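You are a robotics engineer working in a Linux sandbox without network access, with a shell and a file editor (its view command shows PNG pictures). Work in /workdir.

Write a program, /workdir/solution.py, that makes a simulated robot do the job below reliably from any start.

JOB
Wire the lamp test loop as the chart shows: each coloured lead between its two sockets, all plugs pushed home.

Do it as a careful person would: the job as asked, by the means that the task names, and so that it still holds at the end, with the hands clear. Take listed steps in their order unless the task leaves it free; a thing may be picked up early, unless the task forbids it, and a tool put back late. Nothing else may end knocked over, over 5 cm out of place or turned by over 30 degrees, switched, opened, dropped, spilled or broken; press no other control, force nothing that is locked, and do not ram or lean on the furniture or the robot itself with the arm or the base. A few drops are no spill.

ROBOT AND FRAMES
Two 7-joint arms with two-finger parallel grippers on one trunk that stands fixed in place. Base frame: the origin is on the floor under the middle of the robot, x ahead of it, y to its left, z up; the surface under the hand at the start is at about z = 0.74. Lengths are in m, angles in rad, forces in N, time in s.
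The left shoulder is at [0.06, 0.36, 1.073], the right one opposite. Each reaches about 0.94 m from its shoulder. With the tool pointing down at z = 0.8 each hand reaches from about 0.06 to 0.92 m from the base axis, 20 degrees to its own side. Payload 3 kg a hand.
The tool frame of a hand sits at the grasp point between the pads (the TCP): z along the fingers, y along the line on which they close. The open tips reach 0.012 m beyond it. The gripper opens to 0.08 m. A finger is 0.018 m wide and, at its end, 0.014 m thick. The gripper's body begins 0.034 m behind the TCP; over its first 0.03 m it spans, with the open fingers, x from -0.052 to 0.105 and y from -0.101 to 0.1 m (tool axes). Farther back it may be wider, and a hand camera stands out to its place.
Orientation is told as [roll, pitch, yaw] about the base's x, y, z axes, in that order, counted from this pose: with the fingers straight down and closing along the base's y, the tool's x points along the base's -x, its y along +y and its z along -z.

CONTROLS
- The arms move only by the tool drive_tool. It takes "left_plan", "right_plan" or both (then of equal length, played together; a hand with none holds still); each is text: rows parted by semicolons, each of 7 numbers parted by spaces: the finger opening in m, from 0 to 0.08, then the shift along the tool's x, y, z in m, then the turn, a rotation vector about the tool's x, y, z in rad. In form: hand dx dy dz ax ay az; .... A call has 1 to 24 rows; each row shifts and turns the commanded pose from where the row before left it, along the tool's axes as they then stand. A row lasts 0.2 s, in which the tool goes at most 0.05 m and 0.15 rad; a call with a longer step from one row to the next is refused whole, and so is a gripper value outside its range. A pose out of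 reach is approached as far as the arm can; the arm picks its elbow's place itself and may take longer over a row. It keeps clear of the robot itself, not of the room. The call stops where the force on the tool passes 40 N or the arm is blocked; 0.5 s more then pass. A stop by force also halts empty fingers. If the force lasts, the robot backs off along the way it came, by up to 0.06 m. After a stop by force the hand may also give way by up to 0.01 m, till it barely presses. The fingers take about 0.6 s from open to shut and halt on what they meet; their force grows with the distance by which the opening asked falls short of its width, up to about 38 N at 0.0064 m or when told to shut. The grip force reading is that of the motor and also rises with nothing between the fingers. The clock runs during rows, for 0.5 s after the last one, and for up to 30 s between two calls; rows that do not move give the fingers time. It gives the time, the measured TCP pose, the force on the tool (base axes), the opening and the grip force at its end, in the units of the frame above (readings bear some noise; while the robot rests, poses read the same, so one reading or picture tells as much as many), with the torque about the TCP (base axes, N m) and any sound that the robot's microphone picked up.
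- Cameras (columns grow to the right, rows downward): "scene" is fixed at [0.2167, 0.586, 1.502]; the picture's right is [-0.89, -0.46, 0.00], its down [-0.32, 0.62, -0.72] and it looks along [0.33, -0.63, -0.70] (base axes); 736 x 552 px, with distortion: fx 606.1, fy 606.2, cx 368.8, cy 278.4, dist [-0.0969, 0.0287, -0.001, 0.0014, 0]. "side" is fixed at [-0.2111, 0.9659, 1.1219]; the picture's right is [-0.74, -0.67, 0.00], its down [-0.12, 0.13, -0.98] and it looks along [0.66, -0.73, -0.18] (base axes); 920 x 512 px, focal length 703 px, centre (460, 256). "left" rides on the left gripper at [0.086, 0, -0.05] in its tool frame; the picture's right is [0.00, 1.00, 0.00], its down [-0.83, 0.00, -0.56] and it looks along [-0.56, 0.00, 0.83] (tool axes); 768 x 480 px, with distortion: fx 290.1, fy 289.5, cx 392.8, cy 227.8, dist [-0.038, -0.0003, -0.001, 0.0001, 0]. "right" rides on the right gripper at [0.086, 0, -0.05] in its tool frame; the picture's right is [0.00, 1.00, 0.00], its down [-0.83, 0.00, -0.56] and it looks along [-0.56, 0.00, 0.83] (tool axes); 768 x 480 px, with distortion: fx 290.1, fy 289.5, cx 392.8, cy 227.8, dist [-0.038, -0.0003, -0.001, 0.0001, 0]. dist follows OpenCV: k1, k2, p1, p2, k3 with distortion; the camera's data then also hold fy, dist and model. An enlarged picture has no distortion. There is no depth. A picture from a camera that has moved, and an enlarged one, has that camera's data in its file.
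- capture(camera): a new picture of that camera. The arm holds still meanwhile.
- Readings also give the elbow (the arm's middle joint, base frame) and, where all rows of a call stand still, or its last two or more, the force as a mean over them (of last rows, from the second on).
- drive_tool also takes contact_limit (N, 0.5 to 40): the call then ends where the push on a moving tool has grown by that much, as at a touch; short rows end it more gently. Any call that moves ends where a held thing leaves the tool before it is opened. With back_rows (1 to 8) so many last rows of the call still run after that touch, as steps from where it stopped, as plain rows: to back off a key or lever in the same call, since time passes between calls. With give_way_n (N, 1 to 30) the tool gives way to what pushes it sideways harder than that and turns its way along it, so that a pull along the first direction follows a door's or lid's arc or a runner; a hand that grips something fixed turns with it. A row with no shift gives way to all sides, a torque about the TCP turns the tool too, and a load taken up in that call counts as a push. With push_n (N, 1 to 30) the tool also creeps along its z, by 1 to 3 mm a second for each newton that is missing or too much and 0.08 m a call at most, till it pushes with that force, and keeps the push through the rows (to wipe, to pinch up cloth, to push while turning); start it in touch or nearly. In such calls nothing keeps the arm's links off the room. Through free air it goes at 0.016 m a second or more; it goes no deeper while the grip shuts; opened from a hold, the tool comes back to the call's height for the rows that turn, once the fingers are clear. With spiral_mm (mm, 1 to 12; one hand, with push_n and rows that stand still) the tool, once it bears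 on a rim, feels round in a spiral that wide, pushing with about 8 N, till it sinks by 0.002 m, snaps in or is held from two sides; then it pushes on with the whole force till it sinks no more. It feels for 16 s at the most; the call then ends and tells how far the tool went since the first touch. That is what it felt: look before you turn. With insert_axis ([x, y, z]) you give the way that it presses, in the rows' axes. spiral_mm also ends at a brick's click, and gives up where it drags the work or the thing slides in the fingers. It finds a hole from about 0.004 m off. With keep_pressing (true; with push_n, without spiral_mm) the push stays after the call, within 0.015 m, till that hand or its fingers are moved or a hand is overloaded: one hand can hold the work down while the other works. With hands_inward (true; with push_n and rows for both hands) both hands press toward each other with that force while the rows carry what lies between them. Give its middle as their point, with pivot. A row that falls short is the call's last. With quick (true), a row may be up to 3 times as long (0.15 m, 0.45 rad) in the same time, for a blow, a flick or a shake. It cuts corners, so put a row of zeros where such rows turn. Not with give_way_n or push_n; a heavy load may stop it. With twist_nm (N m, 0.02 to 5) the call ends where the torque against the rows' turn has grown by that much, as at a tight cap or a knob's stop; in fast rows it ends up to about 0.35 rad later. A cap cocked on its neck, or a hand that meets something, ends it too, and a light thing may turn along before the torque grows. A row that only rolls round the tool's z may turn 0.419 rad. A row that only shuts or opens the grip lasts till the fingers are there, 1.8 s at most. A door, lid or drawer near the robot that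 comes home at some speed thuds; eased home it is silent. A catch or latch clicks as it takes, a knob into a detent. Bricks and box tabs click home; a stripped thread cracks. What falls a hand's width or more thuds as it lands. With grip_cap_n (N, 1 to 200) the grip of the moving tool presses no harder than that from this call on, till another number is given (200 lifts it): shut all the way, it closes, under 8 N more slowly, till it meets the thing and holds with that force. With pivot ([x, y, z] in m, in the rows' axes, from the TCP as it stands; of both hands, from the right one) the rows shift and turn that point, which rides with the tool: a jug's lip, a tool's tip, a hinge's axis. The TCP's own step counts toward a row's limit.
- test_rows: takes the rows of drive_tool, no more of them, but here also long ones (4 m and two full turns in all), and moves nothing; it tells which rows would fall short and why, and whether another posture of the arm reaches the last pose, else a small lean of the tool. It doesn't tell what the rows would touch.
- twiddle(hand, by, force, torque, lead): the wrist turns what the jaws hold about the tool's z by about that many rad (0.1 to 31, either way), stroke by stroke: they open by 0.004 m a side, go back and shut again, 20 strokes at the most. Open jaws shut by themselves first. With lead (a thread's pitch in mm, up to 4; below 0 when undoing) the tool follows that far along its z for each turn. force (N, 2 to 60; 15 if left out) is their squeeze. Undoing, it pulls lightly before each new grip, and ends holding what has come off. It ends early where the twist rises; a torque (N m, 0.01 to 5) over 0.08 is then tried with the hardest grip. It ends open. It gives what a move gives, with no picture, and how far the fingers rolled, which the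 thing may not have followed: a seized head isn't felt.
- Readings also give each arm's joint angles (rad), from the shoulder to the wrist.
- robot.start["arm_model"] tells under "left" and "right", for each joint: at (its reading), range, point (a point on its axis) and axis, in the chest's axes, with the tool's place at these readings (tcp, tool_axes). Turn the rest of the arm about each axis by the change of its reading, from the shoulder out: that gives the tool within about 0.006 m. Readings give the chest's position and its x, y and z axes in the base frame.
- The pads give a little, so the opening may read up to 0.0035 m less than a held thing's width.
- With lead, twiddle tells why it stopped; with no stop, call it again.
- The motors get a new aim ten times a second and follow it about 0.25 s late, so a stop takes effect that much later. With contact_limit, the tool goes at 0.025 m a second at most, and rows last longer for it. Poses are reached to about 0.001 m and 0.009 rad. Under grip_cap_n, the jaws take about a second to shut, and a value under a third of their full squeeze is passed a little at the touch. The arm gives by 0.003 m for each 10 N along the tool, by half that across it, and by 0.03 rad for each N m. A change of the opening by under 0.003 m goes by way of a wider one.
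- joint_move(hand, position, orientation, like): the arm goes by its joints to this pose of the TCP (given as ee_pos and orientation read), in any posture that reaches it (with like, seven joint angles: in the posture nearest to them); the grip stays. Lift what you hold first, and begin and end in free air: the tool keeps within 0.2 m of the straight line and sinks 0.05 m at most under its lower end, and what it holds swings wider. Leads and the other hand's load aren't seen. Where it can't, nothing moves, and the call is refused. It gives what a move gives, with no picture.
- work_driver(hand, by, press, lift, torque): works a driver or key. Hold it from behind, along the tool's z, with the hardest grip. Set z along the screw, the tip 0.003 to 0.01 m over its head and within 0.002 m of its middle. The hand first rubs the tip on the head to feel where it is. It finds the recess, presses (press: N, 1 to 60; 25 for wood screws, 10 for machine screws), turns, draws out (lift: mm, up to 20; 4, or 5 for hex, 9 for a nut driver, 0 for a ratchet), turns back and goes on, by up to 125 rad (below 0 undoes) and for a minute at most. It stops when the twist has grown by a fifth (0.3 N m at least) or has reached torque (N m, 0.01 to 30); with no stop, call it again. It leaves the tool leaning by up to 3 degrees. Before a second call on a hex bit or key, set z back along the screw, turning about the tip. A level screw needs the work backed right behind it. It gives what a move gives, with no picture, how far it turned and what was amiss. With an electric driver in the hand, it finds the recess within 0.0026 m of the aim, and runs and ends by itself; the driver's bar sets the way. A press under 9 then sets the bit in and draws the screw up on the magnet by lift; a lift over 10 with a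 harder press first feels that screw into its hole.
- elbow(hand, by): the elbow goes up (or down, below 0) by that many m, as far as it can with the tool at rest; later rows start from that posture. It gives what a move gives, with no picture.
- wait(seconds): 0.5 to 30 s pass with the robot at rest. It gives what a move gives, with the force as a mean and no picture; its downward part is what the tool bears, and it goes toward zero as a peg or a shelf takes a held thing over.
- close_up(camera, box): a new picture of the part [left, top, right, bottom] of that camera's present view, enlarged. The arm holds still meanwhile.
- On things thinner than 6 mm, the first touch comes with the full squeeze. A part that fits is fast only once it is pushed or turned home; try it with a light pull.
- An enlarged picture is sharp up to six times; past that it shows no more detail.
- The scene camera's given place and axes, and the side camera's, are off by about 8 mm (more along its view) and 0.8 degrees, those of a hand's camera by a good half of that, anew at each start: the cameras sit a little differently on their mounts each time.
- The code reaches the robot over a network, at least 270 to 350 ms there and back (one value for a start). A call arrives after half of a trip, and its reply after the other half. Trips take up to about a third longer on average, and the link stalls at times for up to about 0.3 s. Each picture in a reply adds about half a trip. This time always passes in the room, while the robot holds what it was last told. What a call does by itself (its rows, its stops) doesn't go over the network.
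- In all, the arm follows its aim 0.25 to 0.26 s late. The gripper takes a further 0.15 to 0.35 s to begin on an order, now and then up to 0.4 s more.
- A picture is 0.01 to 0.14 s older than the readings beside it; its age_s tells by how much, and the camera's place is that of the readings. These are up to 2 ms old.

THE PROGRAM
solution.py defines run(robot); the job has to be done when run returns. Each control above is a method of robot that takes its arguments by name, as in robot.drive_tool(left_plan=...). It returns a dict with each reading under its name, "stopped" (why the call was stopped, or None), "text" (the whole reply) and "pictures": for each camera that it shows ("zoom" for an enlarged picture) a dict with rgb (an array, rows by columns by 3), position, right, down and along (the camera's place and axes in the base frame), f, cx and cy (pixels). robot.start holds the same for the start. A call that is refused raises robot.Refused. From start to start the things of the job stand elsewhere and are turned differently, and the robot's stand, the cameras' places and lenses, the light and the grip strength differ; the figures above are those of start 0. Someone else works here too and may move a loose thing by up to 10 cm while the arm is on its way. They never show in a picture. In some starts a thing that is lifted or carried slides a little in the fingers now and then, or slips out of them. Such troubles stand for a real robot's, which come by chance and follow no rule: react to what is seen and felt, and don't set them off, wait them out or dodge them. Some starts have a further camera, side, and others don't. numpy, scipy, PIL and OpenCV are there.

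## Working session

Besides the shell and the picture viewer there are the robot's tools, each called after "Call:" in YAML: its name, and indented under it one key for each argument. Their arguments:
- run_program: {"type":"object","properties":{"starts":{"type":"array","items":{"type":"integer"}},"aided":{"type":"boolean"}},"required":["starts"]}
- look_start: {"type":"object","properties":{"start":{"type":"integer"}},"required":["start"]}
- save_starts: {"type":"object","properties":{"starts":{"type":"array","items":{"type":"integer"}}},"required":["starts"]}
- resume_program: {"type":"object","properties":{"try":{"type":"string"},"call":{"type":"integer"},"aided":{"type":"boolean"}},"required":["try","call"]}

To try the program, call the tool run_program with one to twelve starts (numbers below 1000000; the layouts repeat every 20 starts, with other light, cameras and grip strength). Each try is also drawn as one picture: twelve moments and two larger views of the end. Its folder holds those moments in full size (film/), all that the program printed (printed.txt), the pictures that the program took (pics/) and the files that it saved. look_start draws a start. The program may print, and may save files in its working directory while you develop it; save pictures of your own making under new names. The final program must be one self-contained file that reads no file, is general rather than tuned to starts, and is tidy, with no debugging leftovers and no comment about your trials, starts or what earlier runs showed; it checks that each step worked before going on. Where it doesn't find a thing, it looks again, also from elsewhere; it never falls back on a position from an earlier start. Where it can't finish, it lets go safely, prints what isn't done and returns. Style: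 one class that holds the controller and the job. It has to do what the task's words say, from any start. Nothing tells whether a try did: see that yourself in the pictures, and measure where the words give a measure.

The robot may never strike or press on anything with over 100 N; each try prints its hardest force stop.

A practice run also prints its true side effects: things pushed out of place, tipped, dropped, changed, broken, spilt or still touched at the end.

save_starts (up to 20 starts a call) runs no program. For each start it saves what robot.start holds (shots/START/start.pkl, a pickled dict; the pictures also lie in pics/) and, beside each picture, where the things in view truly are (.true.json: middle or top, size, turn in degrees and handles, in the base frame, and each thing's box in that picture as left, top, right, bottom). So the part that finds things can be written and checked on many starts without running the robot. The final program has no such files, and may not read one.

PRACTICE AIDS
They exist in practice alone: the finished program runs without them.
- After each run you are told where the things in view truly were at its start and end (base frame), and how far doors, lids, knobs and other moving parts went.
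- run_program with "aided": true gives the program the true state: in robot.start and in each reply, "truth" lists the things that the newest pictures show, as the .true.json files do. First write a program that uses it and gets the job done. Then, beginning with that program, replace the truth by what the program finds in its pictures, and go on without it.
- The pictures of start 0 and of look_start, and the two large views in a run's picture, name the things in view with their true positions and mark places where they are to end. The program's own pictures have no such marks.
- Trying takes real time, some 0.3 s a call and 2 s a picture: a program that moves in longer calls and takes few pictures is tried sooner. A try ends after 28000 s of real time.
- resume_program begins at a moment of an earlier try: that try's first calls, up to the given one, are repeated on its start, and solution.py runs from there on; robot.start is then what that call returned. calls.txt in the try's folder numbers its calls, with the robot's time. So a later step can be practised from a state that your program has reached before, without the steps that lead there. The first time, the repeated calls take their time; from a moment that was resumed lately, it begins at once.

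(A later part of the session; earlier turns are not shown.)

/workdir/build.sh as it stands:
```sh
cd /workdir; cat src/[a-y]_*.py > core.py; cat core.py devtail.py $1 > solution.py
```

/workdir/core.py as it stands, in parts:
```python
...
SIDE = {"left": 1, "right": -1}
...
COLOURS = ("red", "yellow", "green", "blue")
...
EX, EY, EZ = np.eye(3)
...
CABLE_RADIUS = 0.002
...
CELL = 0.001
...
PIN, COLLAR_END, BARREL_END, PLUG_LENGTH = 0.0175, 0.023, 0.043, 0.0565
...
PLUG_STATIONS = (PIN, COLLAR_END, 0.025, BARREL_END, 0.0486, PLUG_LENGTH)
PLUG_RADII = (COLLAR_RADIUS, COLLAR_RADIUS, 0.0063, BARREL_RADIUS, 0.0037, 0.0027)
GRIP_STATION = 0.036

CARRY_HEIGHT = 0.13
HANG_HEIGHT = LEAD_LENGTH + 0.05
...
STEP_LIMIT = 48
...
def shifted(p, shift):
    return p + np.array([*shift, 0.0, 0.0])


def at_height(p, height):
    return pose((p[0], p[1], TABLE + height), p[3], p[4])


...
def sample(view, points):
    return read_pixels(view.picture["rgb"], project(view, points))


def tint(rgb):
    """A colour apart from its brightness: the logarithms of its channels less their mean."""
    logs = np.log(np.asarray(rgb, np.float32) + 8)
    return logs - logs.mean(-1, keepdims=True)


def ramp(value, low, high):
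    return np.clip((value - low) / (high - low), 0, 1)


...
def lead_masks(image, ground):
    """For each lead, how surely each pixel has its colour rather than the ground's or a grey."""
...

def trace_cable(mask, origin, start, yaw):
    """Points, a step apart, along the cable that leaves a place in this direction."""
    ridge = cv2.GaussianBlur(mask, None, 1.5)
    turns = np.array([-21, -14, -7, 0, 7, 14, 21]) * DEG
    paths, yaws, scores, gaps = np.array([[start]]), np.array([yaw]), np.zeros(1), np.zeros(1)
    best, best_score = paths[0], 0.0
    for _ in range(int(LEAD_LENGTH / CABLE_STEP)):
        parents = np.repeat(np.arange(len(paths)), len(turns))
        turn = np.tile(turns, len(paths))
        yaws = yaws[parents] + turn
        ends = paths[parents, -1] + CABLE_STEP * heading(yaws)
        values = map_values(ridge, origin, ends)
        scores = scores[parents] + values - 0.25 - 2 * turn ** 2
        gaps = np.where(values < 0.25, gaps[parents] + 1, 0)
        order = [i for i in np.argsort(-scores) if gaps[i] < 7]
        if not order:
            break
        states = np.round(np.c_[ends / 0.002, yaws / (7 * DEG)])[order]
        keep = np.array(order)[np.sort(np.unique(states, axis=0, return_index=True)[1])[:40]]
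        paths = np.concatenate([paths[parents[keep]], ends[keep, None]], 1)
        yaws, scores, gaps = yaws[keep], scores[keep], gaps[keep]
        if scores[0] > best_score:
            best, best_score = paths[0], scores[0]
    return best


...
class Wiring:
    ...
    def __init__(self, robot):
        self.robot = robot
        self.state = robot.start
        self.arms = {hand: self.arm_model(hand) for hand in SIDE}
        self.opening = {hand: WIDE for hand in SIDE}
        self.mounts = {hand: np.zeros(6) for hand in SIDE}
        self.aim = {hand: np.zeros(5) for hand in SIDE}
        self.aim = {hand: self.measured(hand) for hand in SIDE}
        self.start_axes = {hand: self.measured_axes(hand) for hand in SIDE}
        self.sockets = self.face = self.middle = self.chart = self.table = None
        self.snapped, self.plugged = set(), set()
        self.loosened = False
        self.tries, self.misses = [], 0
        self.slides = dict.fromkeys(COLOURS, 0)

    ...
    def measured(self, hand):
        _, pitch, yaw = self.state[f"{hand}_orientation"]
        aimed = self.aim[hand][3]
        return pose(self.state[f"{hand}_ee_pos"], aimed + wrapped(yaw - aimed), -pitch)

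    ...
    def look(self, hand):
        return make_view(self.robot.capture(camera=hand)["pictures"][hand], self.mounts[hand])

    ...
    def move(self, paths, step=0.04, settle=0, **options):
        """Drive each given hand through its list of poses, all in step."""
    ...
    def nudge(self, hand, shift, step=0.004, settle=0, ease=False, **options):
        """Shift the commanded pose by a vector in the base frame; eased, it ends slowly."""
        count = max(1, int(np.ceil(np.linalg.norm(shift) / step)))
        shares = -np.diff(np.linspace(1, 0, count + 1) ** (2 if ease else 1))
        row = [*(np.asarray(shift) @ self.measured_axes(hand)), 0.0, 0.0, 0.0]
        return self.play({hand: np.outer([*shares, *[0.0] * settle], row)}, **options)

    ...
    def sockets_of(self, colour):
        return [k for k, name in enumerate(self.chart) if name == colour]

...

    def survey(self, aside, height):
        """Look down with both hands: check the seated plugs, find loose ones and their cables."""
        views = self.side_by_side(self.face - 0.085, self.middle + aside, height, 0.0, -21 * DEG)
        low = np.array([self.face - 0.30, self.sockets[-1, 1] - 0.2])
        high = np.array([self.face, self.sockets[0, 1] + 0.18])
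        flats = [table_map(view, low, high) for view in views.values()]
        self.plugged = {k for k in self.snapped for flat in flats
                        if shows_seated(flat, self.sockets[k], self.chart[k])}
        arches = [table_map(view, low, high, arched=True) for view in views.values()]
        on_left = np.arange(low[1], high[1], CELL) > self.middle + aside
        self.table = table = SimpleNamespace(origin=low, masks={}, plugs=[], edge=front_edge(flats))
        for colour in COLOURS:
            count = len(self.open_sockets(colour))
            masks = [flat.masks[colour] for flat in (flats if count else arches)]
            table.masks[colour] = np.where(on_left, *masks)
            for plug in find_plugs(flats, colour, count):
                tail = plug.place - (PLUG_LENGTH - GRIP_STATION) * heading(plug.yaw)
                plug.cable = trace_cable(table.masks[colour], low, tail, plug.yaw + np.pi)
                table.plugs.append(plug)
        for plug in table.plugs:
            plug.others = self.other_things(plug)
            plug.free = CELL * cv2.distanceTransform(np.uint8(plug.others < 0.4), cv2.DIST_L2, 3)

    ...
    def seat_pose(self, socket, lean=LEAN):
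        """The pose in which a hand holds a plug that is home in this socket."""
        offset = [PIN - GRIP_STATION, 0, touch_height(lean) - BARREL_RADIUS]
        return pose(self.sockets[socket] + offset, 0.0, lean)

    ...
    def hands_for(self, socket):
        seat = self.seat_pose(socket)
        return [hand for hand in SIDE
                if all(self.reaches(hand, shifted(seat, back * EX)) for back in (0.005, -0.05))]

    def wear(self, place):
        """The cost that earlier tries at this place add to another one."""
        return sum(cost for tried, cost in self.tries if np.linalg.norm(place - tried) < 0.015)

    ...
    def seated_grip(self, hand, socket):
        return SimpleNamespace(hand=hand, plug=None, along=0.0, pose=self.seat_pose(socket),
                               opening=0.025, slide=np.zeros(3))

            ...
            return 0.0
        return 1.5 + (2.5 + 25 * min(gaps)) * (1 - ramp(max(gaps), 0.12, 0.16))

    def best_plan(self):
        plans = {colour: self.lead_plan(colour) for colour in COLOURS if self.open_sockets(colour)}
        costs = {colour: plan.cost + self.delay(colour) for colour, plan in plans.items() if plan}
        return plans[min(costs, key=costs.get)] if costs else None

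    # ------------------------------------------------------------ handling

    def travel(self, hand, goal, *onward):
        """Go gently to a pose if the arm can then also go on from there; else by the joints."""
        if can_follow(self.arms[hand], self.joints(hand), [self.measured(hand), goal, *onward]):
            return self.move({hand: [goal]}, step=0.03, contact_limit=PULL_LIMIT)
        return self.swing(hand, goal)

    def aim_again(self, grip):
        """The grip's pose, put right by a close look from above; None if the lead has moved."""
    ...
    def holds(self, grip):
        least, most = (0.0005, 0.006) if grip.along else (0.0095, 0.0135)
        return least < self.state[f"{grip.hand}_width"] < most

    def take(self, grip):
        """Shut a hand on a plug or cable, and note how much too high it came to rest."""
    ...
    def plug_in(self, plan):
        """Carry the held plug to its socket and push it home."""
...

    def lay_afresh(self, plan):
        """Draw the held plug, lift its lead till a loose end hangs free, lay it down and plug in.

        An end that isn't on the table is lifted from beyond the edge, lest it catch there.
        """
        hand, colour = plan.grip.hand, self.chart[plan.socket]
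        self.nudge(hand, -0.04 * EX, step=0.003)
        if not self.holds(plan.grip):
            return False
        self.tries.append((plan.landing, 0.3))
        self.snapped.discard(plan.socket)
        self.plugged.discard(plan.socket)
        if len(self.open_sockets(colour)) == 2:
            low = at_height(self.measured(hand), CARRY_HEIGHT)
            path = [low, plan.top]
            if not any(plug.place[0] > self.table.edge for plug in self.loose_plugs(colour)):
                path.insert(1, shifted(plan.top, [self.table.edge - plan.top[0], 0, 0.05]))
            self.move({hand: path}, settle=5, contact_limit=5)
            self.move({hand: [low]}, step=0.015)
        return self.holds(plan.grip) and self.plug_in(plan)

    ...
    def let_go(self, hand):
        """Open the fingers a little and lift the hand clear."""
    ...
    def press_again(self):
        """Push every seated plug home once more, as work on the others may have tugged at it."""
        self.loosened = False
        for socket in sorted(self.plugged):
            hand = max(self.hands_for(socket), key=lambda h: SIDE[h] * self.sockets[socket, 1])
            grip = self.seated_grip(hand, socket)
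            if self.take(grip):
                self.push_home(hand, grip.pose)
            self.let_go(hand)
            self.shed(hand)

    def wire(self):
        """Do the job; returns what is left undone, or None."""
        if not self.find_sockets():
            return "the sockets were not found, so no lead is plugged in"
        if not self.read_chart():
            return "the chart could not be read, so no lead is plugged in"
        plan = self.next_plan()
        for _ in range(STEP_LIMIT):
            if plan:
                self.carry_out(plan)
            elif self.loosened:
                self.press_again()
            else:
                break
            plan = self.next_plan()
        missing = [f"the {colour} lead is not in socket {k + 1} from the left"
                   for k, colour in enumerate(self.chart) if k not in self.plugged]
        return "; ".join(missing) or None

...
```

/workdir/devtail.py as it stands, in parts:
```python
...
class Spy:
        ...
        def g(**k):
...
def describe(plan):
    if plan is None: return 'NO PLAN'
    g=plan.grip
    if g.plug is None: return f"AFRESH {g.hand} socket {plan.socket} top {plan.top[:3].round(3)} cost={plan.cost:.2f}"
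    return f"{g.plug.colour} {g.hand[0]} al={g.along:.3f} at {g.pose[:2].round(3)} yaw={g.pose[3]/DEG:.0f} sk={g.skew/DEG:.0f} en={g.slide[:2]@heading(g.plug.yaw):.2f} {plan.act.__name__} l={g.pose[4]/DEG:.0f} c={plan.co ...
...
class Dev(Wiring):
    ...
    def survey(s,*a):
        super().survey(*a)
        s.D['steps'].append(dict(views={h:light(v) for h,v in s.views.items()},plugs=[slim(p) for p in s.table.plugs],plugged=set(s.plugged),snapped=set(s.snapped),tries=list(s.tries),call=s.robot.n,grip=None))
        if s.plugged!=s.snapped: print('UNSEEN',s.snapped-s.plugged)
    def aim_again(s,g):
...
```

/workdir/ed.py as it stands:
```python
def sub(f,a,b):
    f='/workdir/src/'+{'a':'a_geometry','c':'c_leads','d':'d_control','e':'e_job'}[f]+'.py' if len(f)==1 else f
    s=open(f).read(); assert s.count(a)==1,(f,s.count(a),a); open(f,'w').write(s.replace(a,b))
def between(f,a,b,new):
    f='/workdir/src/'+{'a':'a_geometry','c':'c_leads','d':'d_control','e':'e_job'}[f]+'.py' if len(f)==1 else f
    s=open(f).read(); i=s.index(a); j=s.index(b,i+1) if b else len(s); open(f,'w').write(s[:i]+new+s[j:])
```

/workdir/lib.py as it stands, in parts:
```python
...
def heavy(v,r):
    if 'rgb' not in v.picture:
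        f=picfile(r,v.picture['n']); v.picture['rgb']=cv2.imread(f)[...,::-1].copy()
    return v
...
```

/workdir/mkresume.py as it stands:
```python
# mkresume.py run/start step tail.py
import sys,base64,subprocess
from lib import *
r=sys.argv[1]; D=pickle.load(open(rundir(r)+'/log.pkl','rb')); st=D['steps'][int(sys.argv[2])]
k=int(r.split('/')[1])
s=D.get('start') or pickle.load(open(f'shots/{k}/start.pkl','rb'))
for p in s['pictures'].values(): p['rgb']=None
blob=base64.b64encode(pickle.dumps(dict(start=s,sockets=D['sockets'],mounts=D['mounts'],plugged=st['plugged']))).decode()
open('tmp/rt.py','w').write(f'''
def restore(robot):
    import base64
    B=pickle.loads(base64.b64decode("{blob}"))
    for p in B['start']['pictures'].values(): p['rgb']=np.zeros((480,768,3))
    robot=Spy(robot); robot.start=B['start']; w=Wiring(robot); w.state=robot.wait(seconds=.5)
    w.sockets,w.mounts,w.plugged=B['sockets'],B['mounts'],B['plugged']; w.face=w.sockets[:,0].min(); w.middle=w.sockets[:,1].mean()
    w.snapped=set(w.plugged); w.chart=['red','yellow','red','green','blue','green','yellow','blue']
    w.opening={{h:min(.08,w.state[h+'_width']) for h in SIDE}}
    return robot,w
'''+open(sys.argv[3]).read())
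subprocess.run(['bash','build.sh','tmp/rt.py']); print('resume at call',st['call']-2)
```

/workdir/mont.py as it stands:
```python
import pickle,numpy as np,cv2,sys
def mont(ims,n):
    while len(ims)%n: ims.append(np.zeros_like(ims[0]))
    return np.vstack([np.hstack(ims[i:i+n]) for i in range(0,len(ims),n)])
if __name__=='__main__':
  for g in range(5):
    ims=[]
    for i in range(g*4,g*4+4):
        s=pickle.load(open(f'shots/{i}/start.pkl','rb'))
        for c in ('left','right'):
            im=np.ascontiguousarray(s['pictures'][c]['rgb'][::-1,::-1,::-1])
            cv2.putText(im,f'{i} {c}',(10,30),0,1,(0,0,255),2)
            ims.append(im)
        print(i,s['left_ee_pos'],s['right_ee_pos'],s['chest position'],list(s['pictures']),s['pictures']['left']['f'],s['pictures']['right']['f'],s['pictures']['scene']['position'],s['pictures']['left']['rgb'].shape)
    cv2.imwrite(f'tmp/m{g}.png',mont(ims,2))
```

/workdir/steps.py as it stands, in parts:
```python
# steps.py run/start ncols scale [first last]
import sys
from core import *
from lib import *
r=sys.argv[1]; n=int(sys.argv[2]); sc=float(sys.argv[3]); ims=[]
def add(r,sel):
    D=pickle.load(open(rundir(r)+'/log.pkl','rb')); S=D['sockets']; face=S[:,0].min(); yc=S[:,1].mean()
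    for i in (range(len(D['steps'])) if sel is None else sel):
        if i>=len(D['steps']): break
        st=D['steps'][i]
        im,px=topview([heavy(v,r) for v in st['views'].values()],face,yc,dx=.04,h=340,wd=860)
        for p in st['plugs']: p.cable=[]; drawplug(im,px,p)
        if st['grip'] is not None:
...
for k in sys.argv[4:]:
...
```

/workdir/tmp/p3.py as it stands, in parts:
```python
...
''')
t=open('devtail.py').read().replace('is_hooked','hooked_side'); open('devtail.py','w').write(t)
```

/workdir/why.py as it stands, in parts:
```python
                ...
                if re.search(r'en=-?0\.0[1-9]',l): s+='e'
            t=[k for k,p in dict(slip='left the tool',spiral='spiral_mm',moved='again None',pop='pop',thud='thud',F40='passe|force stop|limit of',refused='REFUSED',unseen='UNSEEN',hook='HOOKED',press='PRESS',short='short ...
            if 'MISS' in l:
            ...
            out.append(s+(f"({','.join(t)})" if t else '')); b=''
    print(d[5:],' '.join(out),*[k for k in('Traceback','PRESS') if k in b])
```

View /workdir/tmp/m.png

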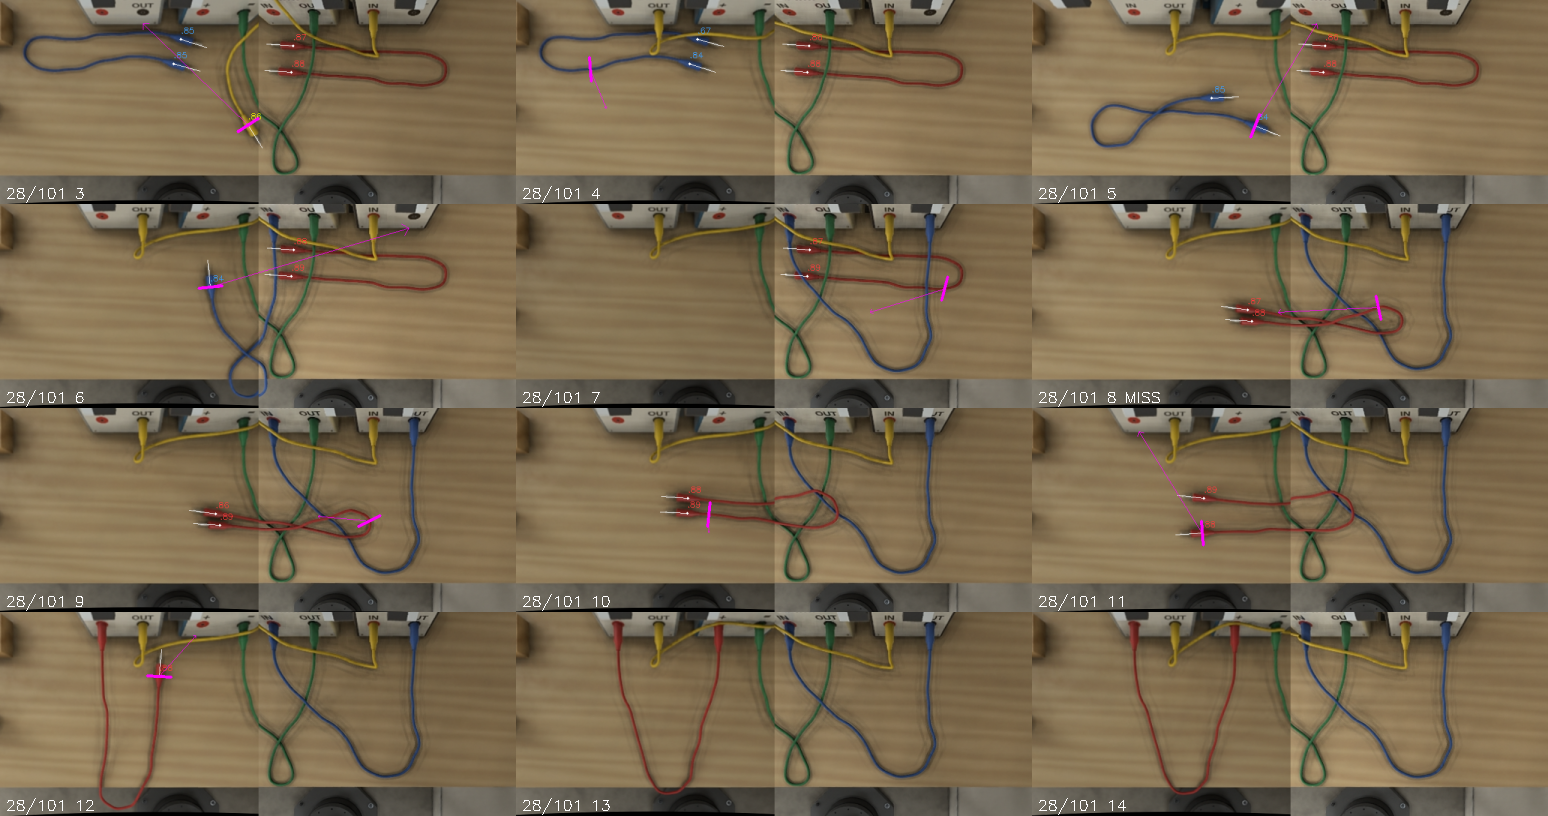

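```bash
cd /workdir && cat > cross.py <<'E'
from core import *
from lib import *
import sys
chart=['red','yellow','red','green','blue','green','yellow','blue']
for d in sorted(sum([glob.glob(f'runs/{int(a):03d}_*') for a in sys.argv[1:]],[])):
    try: D=pickle.load(open(d+'/log.pkl','rb'))
    except Exception: continue
    S=D['sockets']; out=[]
    fs=sorted([f for f in glob.glob(f"{d}/pics/*.png") if not os.path.basename(f).startswith('000')],key=lambda f:int(os.path.basename(f).split('_')[0]))
    for i,st in enumerate(D['steps']):
        r={}
        for h,v in st['views'].items():
            if v.picture['n']>len(fs): continue
            v.picture['rgb']=cv2.imread(fs[v.picture['n']-1])[...,::-1].copy()
            X,Y=np.meshgrid(S[0,0]-np.linspace(.02,.28,30),np.linspace(S[-1,1]-.2,S[0,1]+.18,60)); im=sample(v,np.stack([X,Y,0*X+.746],-1)); g=np.median(tint(im[im.any(-1)]),0)
            for k in (range(4) if h=='left' else range(4,8)):
                xs=np.arange(0,.036,.001); P=S[k]+.005*EZ-xs[:,None,None]*EX+np.linspace(-.006,.006,7)[None,:,None]*EY
                m=lead_masks(sample(v,P),g)
                for c in COLOURS:
                    if c!=chart[k] and all(j in st['plugged'] for j in range(8) if chart[j]==c):
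                        s=m[c][:20].max(0).mean()
                        if s>.15: r[f'{c[0]}{k}{"" if k in st["plugged"] else "o"}']=f'{s:.1f}@{m[c].mean(1).argmax()}'
            del v.picture['rgb']
        if r: out.append((i,r))
    if out: print(d[5:],len(out),'of',len(D['steps']),out[0],out[-1] if len(out)>1 else '')
E
python3 cross.py 15 16 17 23 25 28 | cut -c1-220
```

```text
015_start21 1 of 18 (17, {'r4': '0.2@0', 'r6': '0.3@0'}) 
015_start22 1 of 14 (13, {'r4': '0.2@0', 'r6': '0.2@0'}) 
015_start25 8 of 16 (8, {'r4o': '1.0@1', 'r6': '0.2@0'}) (15, {'r4': '0.4@0', 'r6': '0.3@0'})
015_start50 1 of 14 (13, {'r4': '0.2@0'}) 
016_start40 1 of 21 (20, {'r4': '0.3@0', 'r6': '0.3@0'}) 
016_start43 1 of 12 (11, {'r4': '0.4@0', 'r6': '0.3@0'}) 
016_start44 11 of 20 (9, {'r4o': '0.9@0', 'r6': '0.2@0'}) (19, {'r6': '0.2@0'})
016_start48 5 of 16 (11, {'r4o': '1.0@1'}) (15, {'b5': '0.9@2', 'r6': '0.2@0'})
016_start49 9 of 16 (7, {'r4o': '1.0@1'}) (15, {'r4': '0.3@0'})
016_start51 10 of 17 (7, {'r4o': '1.0@0', 'r6': '0.3@0'}) (16, {'r4': '0.2@0', 'r6': '0.3@0'})
016_start52 11 of 19 (7, {'r4o': '1.0@1', 'r6o': '1.0@1'}) (18, {'r6': '0.4@0'})
017_start53 1 of 15 (14, {'r4': '0.2@0'}) 
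017_start54 1 of 14 (13, {'r4': '0.4@0', 'r6': '0.2@0'}) 
017_start55 1 of 12 (11, {'r4': '0.2@0', 'r6': '0.2@0'}) 
017_start56 6 of 16 (10, {'r4o': '1.0@1', 'r6': '0.3@0'}) (15, {'r4': '0.5@0', 'r6': '0.2@0'})
017_start57 9 of 16 (7, {'r4o': '1.0@1', 'r6': '0.2@0'}) (15, {'r4': '0.2@0', 'r6': '0.3@0'})
017_start58 5 of 23 (18, {'r4o': '1.0@0', 'r6': '0.3@0'}) (22, {'r4': '0.3@0', 'r6': '0.3@0'})
017_start59 1 of 16 (15, {'r4': '0.5@0', 'r6': '0.5@0'}) 
023_start60 1 of 14 (13, {'r6': '0.2@0'}) 
023_start61 1 of 16 (15, {'r4': '0.3@0'}) 
023_start64 6 of 15 (9, {'r4o': '1.0@0', 'r6': '0.3@0'}) (14, {'r4': '0.2@0', 'r6': '0.2@0'})
023_start69 4 of 16 (12, {'r4o': '1.0@1', 'r6': '0.3@0'}) (15, {'r4': '0.3@0', 'r6': '0.2@0'})
023_start71 8 of 15 (7, {'r4o': '1.0@1', 'r6': '0.3@0'}) (14, {'r4': '0.2@0', 'r6': '0.3@0'})
023_start72 11 of 17 (6, {'r4o': '1.0@0', 'r6o': '1.0@0'}) (16, {'r4': '0.3@0', 'r6': '0.2@0'})
023_start73 2 of 22 (20, {'r4': '0.4@0'}) (21, {'r4': '0.4@0'})
023_start77 5 of 13 (8, {'r4o': '1.0@0', 'r6': '0.2@0'}) (12, {'r4': '0.2@0', 'r6': '0.3@0', 'b6': '1.0@8'})
023_start78 1 of 19 (18, {'r6': '0.2@2'}) 
023_start79 1 of 12 (11, {'r4': '0.3@0', 'r6': '0.2@0'}) 
025_start62 3 of 29 (12, {'y4': '1.0@16', 'y5': '1.0@0', 'y7': '1.0@7'}) (28, {'r6': '0.2@0'})
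025_start63 2 of 15 (13, {'r4': '0.2@0', 'r6': '0.2@0'}) (14, {'r4': '0.3@0', 'r6': '0.2@0'})
025_start65 5 of 13 (8, {'r4o': '1.0@0'}) (12, {'r4': '0.5@0', 'r6': '0.2@0'})
025_start66 1 of 16 (15, {'r6': '0.3@0'}) 
025_start67 1 of 11 (10, {'r4': '0.3@0', 'r6': '0.3@0'}) 
025_start68 4 of 14 (10, {'r4o': '1.0@0', 'r6': '0.3@0'}) (13, {'r4': '0.2@0', 'r6': '0.3@0'})
025_start70 1 of 15 (14, {'r4': '0.3@0', 'r6': '0.2@0'}) 
025_start74 2 of 17 (15, {'r4': '0.3@0', 'r6': '0.2@0'}) (16, {'r4': '0.5@0', 'r6': '0.3@0'})
025_start75 1 of 20 (19, {'r4': '0.3@0', 'r6': '0.3@0'}) 
025_start76 10 of 20 (9, {'r4o': '0.9@1'}) (18, {'r4o': '0.9@1'})
025_start97 7 of 15 (8, {'r4o': '1.0@1', 'r6': '0.3@0'}) (14, {'r4': '0.4@0', 'r6': '0.4@0', 'b6': '1.0@3'})
028_start101 11 of 15 (4, {'y4o': '0.2@22'}) (14, {'y2': '1.0@0', 'y3': '1.0@9', 'r4': '0.5@0', 'r6': '0.3@0'})
028_start102 2 of 17 (15, {'r4': '0.2@0', 'r6': '0.2@0'}) (16, {'r4': '0.2@0', 'r6': '0.2@0'})
028_start103 2 of 13 (11, {'r4': '0.3@0', 'r6': '0.2@0'}) (12, {'r4': '0.3@0', 'r6': '0.3@0'})
028_start104 6 of 16 (10, {'r4o': '1.0@1', 'r6': '0.3@0'}) (15, {'r4': '0.2@0', 'r6': '0.4@0'})
028_start105 8 of 16 (8, {'r4o': '1.0@1', 'r6': '0.3@0'}) (15, {'r4': '0.4@0', 'r6': '0.2@0'})
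028_start106 2 of 17 (15, {'r4': '0.3@0', 'r6': '0.4@0'}) (16, {'r4': '0.3@0', 'r6': '0.3@0'})
028_start107 2 of 15 (13, {'r4': '0.3@0', 'r6': '0.5@0'}) (14, {'r4': '0.3@0', 'r6': '0.4@0'})
028_start108 7 of 17 (10, {'r4o': '1.0@1', 'r6': '0.2@0'}) (16, {'r4': '0.3@0', 'r6': '0.2@0'})
028_start109 8 of 17 (9, {'r4o': '1.0@1', 'r6': '0.2@0'}) (16, {'r4': '0.4@0', 'r6': '0.3@0'})
```

```bash
cd /workdir && python3 steps.py 16/48 3 0.6 15 23/77 12 25/97 14
```

```text
(no output)
```

View /workdir/tmp/m.png

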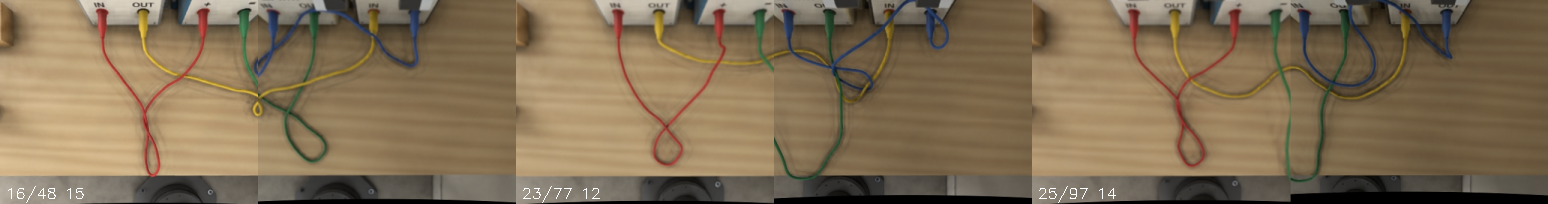

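```bash
cd /workdir && cat > depth.py <<'E'
from core import *
from lib import *
import sys
chart=['red','yellow','red','green','blue','green','yellow','blue']
def stand_off(view,ground,socket,colour):
    stations,across=np.meshgrid(np.arange(0.032,0.06,CELL/2),np.arange(-0.009,0.0091,CELL/2))
    points=socket-(stations-PIN)[...,None]*EX+across[...,None]*EY
    rgb=sample(view,points)
    mask=lead_masks(rgb,ground)[colour]
    gaps=np.arange(-0.003,0.007,CELL/4)
    out=[]
    for m in (mask,):
        fits=[np.corrcoef(m.ravel(),ramp(np.interp(stations-gap,PLUG_STATIONS,PLUG_RADII)-np.abs(across),-CELL,CELL).ravel())[0,1] for gap in gaps]
        out+= [gaps[np.argmax(fits)]*1000,max(fits)]
    return out,rgb
R=[];N=[];I=[]
for d in sorted(sum([glob.glob(f'runs/{int(a):03d}_*') for a in sys.argv[1:]],[])):
    try: D=pickle.load(open(d+'/log.pkl','rb'))
    except Exception: continue
    S=D['sockets']; st=D['steps'][-1]
    for h,v in st['views'].items():
        heavy(v,d[5:])
        X,Y=np.meshgrid(S[0,0]-np.linspace(.02,.28,30),np.linspace(S[-1,1]-.2,S[0,1]+.18,60)); im=sample(v,np.stack([X,Y,0*X+.746],-1)); g=np.median(tint(im[im.any(-1)]),0)
        for k in (range(4) if h=='left' else range(4,8)):
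            o,rgb=stand_off(v,g,S[k],chart[k]); R.append([k,*o]); N.append(d[5:]); I.append(rgb)
R=np.array(R)
for k in range(8): r=R[R[:,0]==k]; print(k,np.percentile(r[:,1],[0,5,50,95,100]).round(2),np.percentile(r[:,2],[0,5,50]).round(2))
ims=[]
for i in np.argsort(-R[:,1])[:12]:
    print(N[i],R[i].round(2)); ims.append(cv2.resize(I[i][...,::-1].astype(np.uint8),None,fx=4,fy=4))
cv2.imwrite('tmp/m.png',mont(ims,6))
E
python3 depth.py 15 16 17 23 25 28
```

```text
0 [-0.25  0.25  0.75  1.25  2.  ] [0.93 0.94 0.97]
1 [2.75 3.25 3.75 4.75 5.25] [0.8  0.92 0.95]
2 [1.   1.25 1.75 2.5  5.25] [0.91 0.92 0.96]
3 [1.25 1.25 1.75 2.25 2.75] [0.87 0.91 0.95]
4 [-3.   -1.62 -0.5   0.25  0.5 ] [0.69 0.92 0.96]
5 [0.   0.25 0.75 1.25 1.75] [0.9  0.94 0.98]
6 [-3.    2.5   3.75  4.75  5.25] [0.58 0.83 0.91]
7 [-2.75 -2.25 -1.5  -0.37  0.25] [0.89 0.91 0.95]
028_start101 [2.   5.25 0.97]
025_start65 [6.   5.25 0.88]
025_start65 [1.   5.25 0.94]
025_start76 [6.   5.25 0.92]
017_start56 [1.   5.25 0.93]
023_start72 [6.   4.75 0.91]
023_start73 [1.   4.75 0.92]
023_start72 [1.   4.75 0.94]
015_start22 [6.   4.75 0.92]
017_start57 [1.   4.75 0.96]
017_start58 [6.   4.75 0.89]
017_start57 [6.   4.75 0.92]
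```

View /workdir/tmp/m.png

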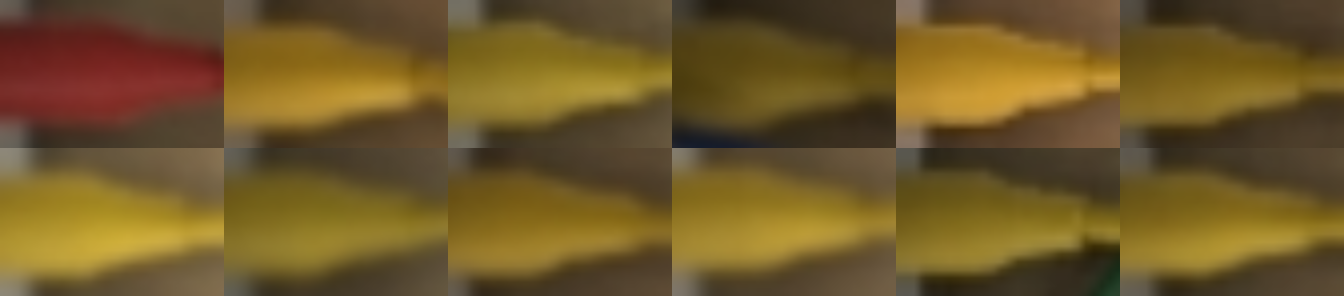

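```bash
cd /workdir && python3 - <<'E'
s=open('depth.py').read()
a=s.index("    mask=lead_masks"); b=s.index("R=[];N")
s=s[:a]+'''    gaps=np.arange(-0.003,0.007,CELL/4)
    radii=np.interp(stations.reshape(-1,1)-gaps,PLUG_STATIONS,PLUG_RADII,right=CABLE_RADIUS)
    shapes=ramp(radii-np.abs(across.reshape(-1,1)),-CELL,CELL)
    design=np.c_[rgb.reshape(-1,3),np.ones(across.size)]
    misfit=np.linalg.lstsq(design,shapes,rcond=None)[1]/shapes.var(0)/across.size
    return [gaps[misfit.argmin()]*1000,1-misfit.min()],rgb
'''+s[b:]
open('depth.py','w').write(s)
E
python3 depth.py 15 16 17 23 25 28
```

```text
0 [-0.25 -0.25  0.25  0.75  1.25] [0.88 0.91 0.94]
1 [-0.25 -0.25  0.25  1.25  1.75] [0.83 0.87 0.92]
2 [-0.25 -0.25  0.25  1.25  3.75] [0.88 0.88 0.93]
3 [0.75 0.75 1.25 1.63 1.75] [0.84 0.87 0.92]
4 [-0.25 -0.25  0.5   1.25  1.5 ] [0.64 0.88 0.92]
5 [-0.75 -0.37  0.25  0.75  1.25] [0.89 0.89 0.93]
6 [-1.5  -0.62  0.25  1.25  1.75] [0.53 0.79 0.88]
7 [-1.25 -0.75 -0.25  0.5   0.75] [0.84 0.85 0.92]
028_start101 [2.   3.75 0.94]
025_start65 [6.   1.75 0.84]
017_start56 [3.   1.75 0.94]
025_start65 [3.   1.75 0.88]
023_start77 [1.   1.75 0.9 ]
017_start56 [2.   1.75 0.93]
028_start107 [3.   1.75 0.94]
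023_start69 [3.   1.5  0.94]
017_start56 [4.   1.5  0.88]
016_start46 [4.   1.25 0.9 ]
016_start40 [3.   1.25 0.93]
016_start48 [3.   1.25 0.94]
```

```bash
cd /workdir && cat > tail_x.py <<'E'
def run(robot):
    robot,w=restore(robot)
    for h in SIDE: w.aim[h]=w.measured(h)
    w.survey(0,.235)
    h='left'; g=w.seated_grip(h,1); print(w.take(g))
    w.nudge(h,-.04*EX,step=.003); w.snapped.discard(1); w.plugged.discard(1)
    low=at_height(w.measured(h),CARRY_HEIGHT); back=shifted(low,-.12*EX)
    w.move({h:[low,at_height(back,.33)]},contact_limit=8); w.look(h)
    w.move({h:[at_height(back,.06)]},step=.015); w.look(h)
    print(w.plug_in(SimpleNamespace(grip=g,socket=1))); w.let_go(h); w.survey(0,.235)
E
python3 mkresume.py 28/101 13 tail_x.py
```

```text
resume at call 288
```

Call:
resume_program:
  try: "028_start101"
  call: 288

```text
start 101: the program ran to its end; ended at 913 s after 28 calls; force stops 0; side effects: none; picture: runs/029_start101/film.png
truly, at the start (base frame, m): red test lead middle [0.615, -0.21, 0.743]; red banana plug middle [0.605, -0.054, 0.746], turned 89.0 degrees; red banana plug middle [0.649, -0.058, 0.746], turned 68.0 degrees; yellow test lead middle [0.514, 0.277, 0.743]; yellow banana plug middle [0.491, 0.123, 0.746], turned 111.0 degrees; yellow banana plug middle [0.534, 0.123, 0.746], turned 90.0 degrees; blue test lead middle [0.643, 0.267, 0.743]; blue banana plug middle [0.614, 0.122, 0.746], turned 80.0 degrees; blue banana plug middle [0.657, 0.109, 0.746], turned 81.0 degrees; green test lead middle [0.544, -0.125, 0.743]; green banana plug middle [0.496, 0.023, 0.746], turned 102.0 degrees; green banana plug middle [0.54, 0.03, 0.746], turned 76.0 degrees; opal round bulb middle [0.68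, 0.434, 0.783], turned 90.0 degrees; brown bulb holder middle [0.54, 0.445, 0.765], turned 90.0 degrees; amber round bulb middle [0.68, 0.506, 0.783], turned 90.0 degrees; black bulb holder middle [0.54, 0.515, 0.765], turned 90.0 degrees
truly, at the end (base frame, m): red test lead middle [0.527, 0.166, 0.756]; red banana plug middle [0.673, 0.094, 0.782], turned -165.0 degrees; red banana plug middle [0.676, 0.242, 0.782], turned 144.0 degrees; yellow test lead middle [0.573, -0.005, 0.765]; yellow banana plug middle [0.676, -0.202, 0.782], turned -87.0 degrees; yellow banana plug middle [0.676, 0.182, 0.782], turned 90.0 degrees; blue test lead middle [0.539, -0.189, 0.758]; blue banana plug middle [0.676, -0.262, 0.782], turned -118.0 degrees; blue banana plug middle [0.676, -0.054, 0.782], turned -118.0 degrees; green test lead middle [0.538, -0.042, 0.755]; green banana plug middle [0.676, -0.114, 0.782], turned 43.0 degrees; green banana plug middle [0.676, 0.034, 0.782], turned 59.0 degrees; opal round bulb middle [0.68, 0.434, 0.783], turned 90.0 degrees; brown bulb holder middle [0.54, 0.445, 0.765], turned 90.0 degrees; amber round bulb middle [0.68, 0.506, 0.783], turned 90.0 degrees; wiring chart middle [0.94, 0.044, 0.873], turned -71.0 degrees
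  #1 wait t=840.1   
  #2 joint t=841.1 l [0.599, 0.1798, 0.9751] o[ 0 21  0] F[0.1, 0.5, 0.3] w0.0255 e0.3067   
  #3 joint t=842.1 r [0.5989, -0.2003, 0.9748] o[ 0 21  0] F[0.2, -1.3, -0.2] w0.0168 e-0.3141   
  #4 pic1 left
  #5 pic2 right
  #6 joint t=846.4 r [0.3898, -0.3606, 1.0606] o[0 0 0] F[0.0, -0.2, 0.0] w0.0168 e-0.3562   
  #7 joint t=848.8 l [0.6665, 0.1819, 0.8697] o[  0 -15   0] F[-0.8, 0.5, -1.0] w0.0255 e0.2971   
  #8 drive t=852.6 l [0.6675, 0.1817, 0.8057] o[  0 -15   0] F[0.0, 0.1, -0.3] w0.0255 e0.2846 {'contact_limit': 8}  
  #9 drive t=854.8 l [0.6667, 0.1824, 0.7898] o[  0 -15   0] F[0.5, 1.1, -0.2] w0.0255 e0.2814 {'contact_limit': 4}  
  #10 drive t=856.4 l [0.6667, 0.1824, 0.7899] o[  0 -15   0] F[0.0, -0.4, 0.2] w0.0118 e0.2814   
True
  #11 drive t=860.0 l [0.6266, 0.1822, 0.7902] o[  0 -16   0] F[1.2, -1.1, 0.5] w0.0118 e0.2732   ['heard: pop']
  #12 drive t=873.4 l [0.5081, 0.1844, 1.0696] o[  0 -16   0] F[1.2, -1.3, -2.0] w0.0118 e0.3722 {'contact_limit': 8}  
  #13 pic3 left
  #14 drive t=878.3 l [0.5053, 0.1801, 0.8011] o[  0 -15   0] F[0.0, -1.1, -0.6] w0.0118 e0.28   
  #15 pic4 left
  #16 drive t=882.4 l [0.5046, 0.18, 0.8699] o[  0 -15   0] F[-0.2, 0.7, -1.0] w0.0118 e0.3159 {'contact_limit': 12}  
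  #17 drive t=887.7 l [0.616, 0.1818, 0.8714] o[  0 -15   0] F[-0.1, -0.6, -0.4] w0.0118 e0.3083 {'contact_limit': 12}  
  #18 drive t=890.1 l [0.6187, 0.182, 0.7894] o[  0 -15   0] F[0.5, 0.3, 0.0] w0.0118 e0.2852   
  #19 drive t=891.8 l [0.6375, 0.1813, 0.7892] o[  0 -15   0] F[0.3, -0.2, 0.0] w0.0118 e0.2918   
  #20 drive t=892.8 l [0.6376, 0.1828, 0.7904] o[  0 -15   0] F[-0.8, 0.1, -0.1] w0.0118 e0.2944   
  #21 drive t=896.5 l [0.6616, 0.1823, 0.7902] o[  0 -15   0] F[1.1, -0.3, 0.3] w0.0118 e0.2965 {'contact_limit': 6} STOP r14: touch 
  #22 drive t=900.3 l [0.6668, 0.1825, 0.7902] o[  0 -15   0] F[0.1, -0.2, -0.9] w0.0118 e0.2973 {'contact_limit': 20} STOP r15: touch ['heard: snap']
True
  #23 drive t=901.9 l [0.6668, 0.1826, 0.7902] o[  0 -15   0] F[1.1, 0.4, -0.2] w0.0258 e0.2973   
  #24 drive t=906.8 l [0.6578, 0.1824, 0.8896] o[  0 -15   0] F[-0.4, 0.5, 0.0] w0.0258 e0.3138 {'contact_limit': 12}  
  #25 joint t=909.1 l [0.5989, 0.1802, 0.9751] o[ 0 21  0] F[-0.6, -0.4, 0.6] w0.0258 e0.3076   
  #26 joint t=911.8 r [0.5992, -0.1999, 0.9752] o[ 0 21  0] F[0.1, -0.1, 0.1] w0.0168 e-0.3146   
  #27 pic5 left
  #28 pic6 right
```

```bash
cd /workdir && python3 - <<'E'
from ed import *
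sub('c','''def trace_cable(''','''def stand_off(view, socket):
    """How far the plug in a socket stands short of home, by the place of its tapering end."""
    stations, across = np.mgrid[0.032:0.06:CELL / 2, -0.009:0.0091:CELL / 2].reshape(2, -1, 1)
    colours = sample(view, [socket - (stations - PIN) * EX + across * EY])[0]
    gaps = np.arange(-0.003, 0.007, CELL / 4)
    radii = np.interp(stations - gaps, PLUG_STATIONS, PLUG_RADII, right=CABLE_RADIUS)
    shapes = ramp(radii - np.abs(across), -CELL, CELL)
    design = np.c_[colours, np.ones_like(across)]
    misfits = shapes - design @ np.linalg.lstsq(design, shapes, rcond=None)[0]
    return gaps[np.argmin(misfits.var(0) / shapes.var(0))]


def trace_cable(''')
sub('a','''GRIP_STATION = 0.036
''','''GRIP_STATION = 0.036
HOME_GAP = 0.0021
''')
sub('d','''        self.snapped, self.plugged = set(), set()
''','''        self.snapped, self.plugged, self.proud = set(), set(), set()
''')
sub('e','''        arches = [table_map''','''        self.proud = {k for k in self.plugged
                      if stand_off(views[self.nearer_hand(k)], self.sockets[k]) > HOME_GAP}
        arches = [table_map''')
sub('e','''    def survey(self''','''    def nearer_hand(self, socket):
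        return min(SIDE, key=lambda hand: abs(self.measured(hand)[1] - self.sockets[socket, 1]))

    def survey(self''')
sub('e','''    def wear(self''','''    def best_hand(self, socket):
        return max(self.hands_for(socket), key=lambda hand: SIDE[hand] * self.sockets[socket, 1])

    def wear(self''')
sub('e','''    # ------------------------------------------------------------ handling
''','''    def freeing_plan(self):
        """An untried way to lift a lead that may be pinched behind a plug that isn't home."""
        spans = {k: self.sockets_of(self.chart[k]) for k in self.plugged}
        ends = [k for k, (first, last) in spans.items()
                if any(first <= other <= last for other in self.proud)
                and not self.wear(self.seat_pose(k)[:2])]
        if not ends:
            return None
        socket = max(ends, key=lambda k: (np.ptp(spans[k]), -abs(k - min(self.proud))))
        return SimpleNamespace(act=self.lift_free, socket=socket,
                               grip=self.seated_grip(self.best_hand(socket), socket))

    # ------------------------------------------------------------ handling
''')
sub('e','''    def lay_afresh(self''','''    def draw_out(self, plan):
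        """Draw the held plug from its socket; True if it came along."""
        self.nudge(plan.grip.hand, -0.04 * EX, step=0.003)
        if not self.holds(plan.grip):
            return False
        self.snapped.discard(plan.socket)
        self.plugged.discard(plan.socket)
        return True

    def lift_free(self, plan):
        """Draw the held plug, lift its lead up and away from the boxes, and plug in again."""
        if not self.draw_out(plan):
            return False
        here = self.measured(plan.grip.hand)
        back = shifted(here, -0.12 * EX)
        path = [at_height(here, CARRY_HEIGHT), at_height(back, 0.33), at_height(back, 0.06)]
        self.move({plan.grip.hand: path}, contact_limit=8)
        return self.holds(plan.grip) and self.plug_in(plan)

    def lay_afresh(self''')
sub('e','''        self.nudge(hand, -0.04 * EX, step=0.003)
        if not self.holds(plan.grip):
            return False
        self.tries.append((plan.landing, 0.3))
        self.snapped.discard(plan.socket)
        self.plugged.discard(plan.socket)
''','''        if not self.draw_out(plan):
            return False
        self.tries.append((plan.landing, 0.3))
''')
sub('e','''            hand = max(self.hands_for(socket), key=lambda h: SIDE[h] * self.sockets[socket, 1])
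''','''            hand = self.best_hand(socket)
''')
sub('e','''        for _ in range(STEP_LIMIT):
            if plan:
''','''        for _ in range(STEP_LIMIT):
            if not plan and not self.loosened:
                plan = self.freeing_plan()
            if plan:
''')
sub('e','''        missing = [f"the {colour} lead is not in socket {k + 1} from the left"
                   for k, colour in enumerate(self.chart) if k not in self.plugged]
''','''        missing = [f"the {colour} lead is not home in socket {k + 1} from the left"
                   for k, colour in enumerate(self.chart) if k not in self.plugged - self.proud]
''')
s=open('devtail.py').read()
s=s.replace('''    if g.plug is None: return''','''    if plan.act.__name__=='lift_free': return f"AFRESH {g.hand} socket {plan.socket} FREE"
    if g.plug is None: return''').replace("        if s.plugged!=s.snapped:","        if s.proud: print('PROUD',s.proud)\n        if s.plugged!=s.snapped:")
open('devtail.py','w').write(s)
s=open('why.py').read().replace("press='PRESS',","press='PRESS',proud='PROUD',").replace("('Traceback','PRESS')","('Traceback','PRESS','PROUD','HOOKED')")
open('why.py','w').write(s)
E
awk 'length>100' src/*.py
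cat > tail_x.py <<'E'
def run(robot):
    robot,w=restore(robot)
    for h in SIDE: w.aim[h]=w.measured(h)
    w.find_sockets=w.read_chart=lambda:True
    w.loosened=True
    o=w.survey; L=[]
    def sv(*a): o(*a); L.append(set(w.proud))
    w.survey=sv
    r=w.wire(); print(' '*2600); print(L,r)
E
python3 mkresume.py 28/101 13 tail_x.py
```

```text
resume at call 288
```

Call:
resume_program:
  try: "028_start101"
  call: 288

```text
start 101: the program ran to its end; ended at 1252 s after 169 calls; force stops 0; side effects: none; picture: runs/030_start101/film.png
truly, at the start (base frame, m): red test lead middle [0.615, -0.21, 0.743]; red banana plug middle [0.605, -0.054, 0.746], turned 89.0 degrees; red banana plug middle [0.649, -0.058, 0.746], turned 68.0 degrees; yellow test lead middle [0.514, 0.277, 0.743]; yellow banana plug middle [0.491, 0.123, 0.746], turned 111.0 degrees; yellow banana plug middle [0.534, 0.123, 0.746], turned 90.0 degrees; blue test lead middle [0.643, 0.267, 0.743]; blue banana plug middle [0.614, 0.122, 0.746], turned 80.0 degrees; blue banana plug middle [0.657, 0.109, 0.746], turned 81.0 degrees; green test lead middle [0.544, -0.125, 0.743]; green banana plug middle [0.496, 0.023, 0.746], turned 102.0 degrees; green banana plug middle [0.54, 0.03, 0.746], turned 76.0 degrees; opal round bulb middle [0.68, 0.434, 0.783], turned 90.0 degrees; brown bulb holder middle [0.54, 0.445, 0.765], turned 90.0 degrees; amber round bulb middle [0.68, 0.506, 0.783], turned 90.0 degrees; black bulb holder middle [0.54, 0.515, 0.765], turned 90.0 degrees
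truly, at the end (base frame, m): red test lead middle [0.528, 0.166, 0.757]; red banana plug middle [0.676, 0.094, 0.782], turned -91.0 degrees; red banana plug middle [0.676, 0.242, 0.782], turned 89.0 degrees; yellow test lead middle [0.576, -0.008, 0.766]; yellow banana plug middle [0.676, -0.202, 0.782], turned -91.0 degrees; yellow banana plug middle [0.676, 0.182, 0.782], turned 91.0 degrees; blue test lead middle [0.539, -0.189, 0.758]; blue banana plug middle [0.676, -0.262, 0.782], turned -107.0 degrees; blue banana plug middle [0.676, -0.054, 0.782], turned 107.0 degrees; green test lead middle [0.537, -0.042, 0.755]; green banana plug middle [0.676, -0.114, 0.782], turned 29.0 degrees; green banana plug middle [0.676, 0.034, 0.782], turned -55.0 degrees; opal round bulb middle [0.68, 0.434, 0.783], turned 90.0 degrees; brown bulb holder middle [0.54, 0.445, 0.765], turned 90.0 degrees; amber round bulb middle [0.68, 0.506, 0.783], turned 90.0 degrees; wiring chart middle [0.94, 0.044, 0.873], turned -71.0 degrees
                                                                                                                                                                                                                                                                                                                                                                                                                                                                                                                                                                                                                                                                                                                                                                                                                                                                                                                                                                                                                                                                                                                                                                                                                                                                                                                                                                                                              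                                                                                                                                                                                                                                                                                                                                                                                                                                                                                                                                                                                                                                                                                                                                                                                                                                                                                                                                                                                                                                                                                                                                                         
[{2}, {2}, {2}, set()] None
```

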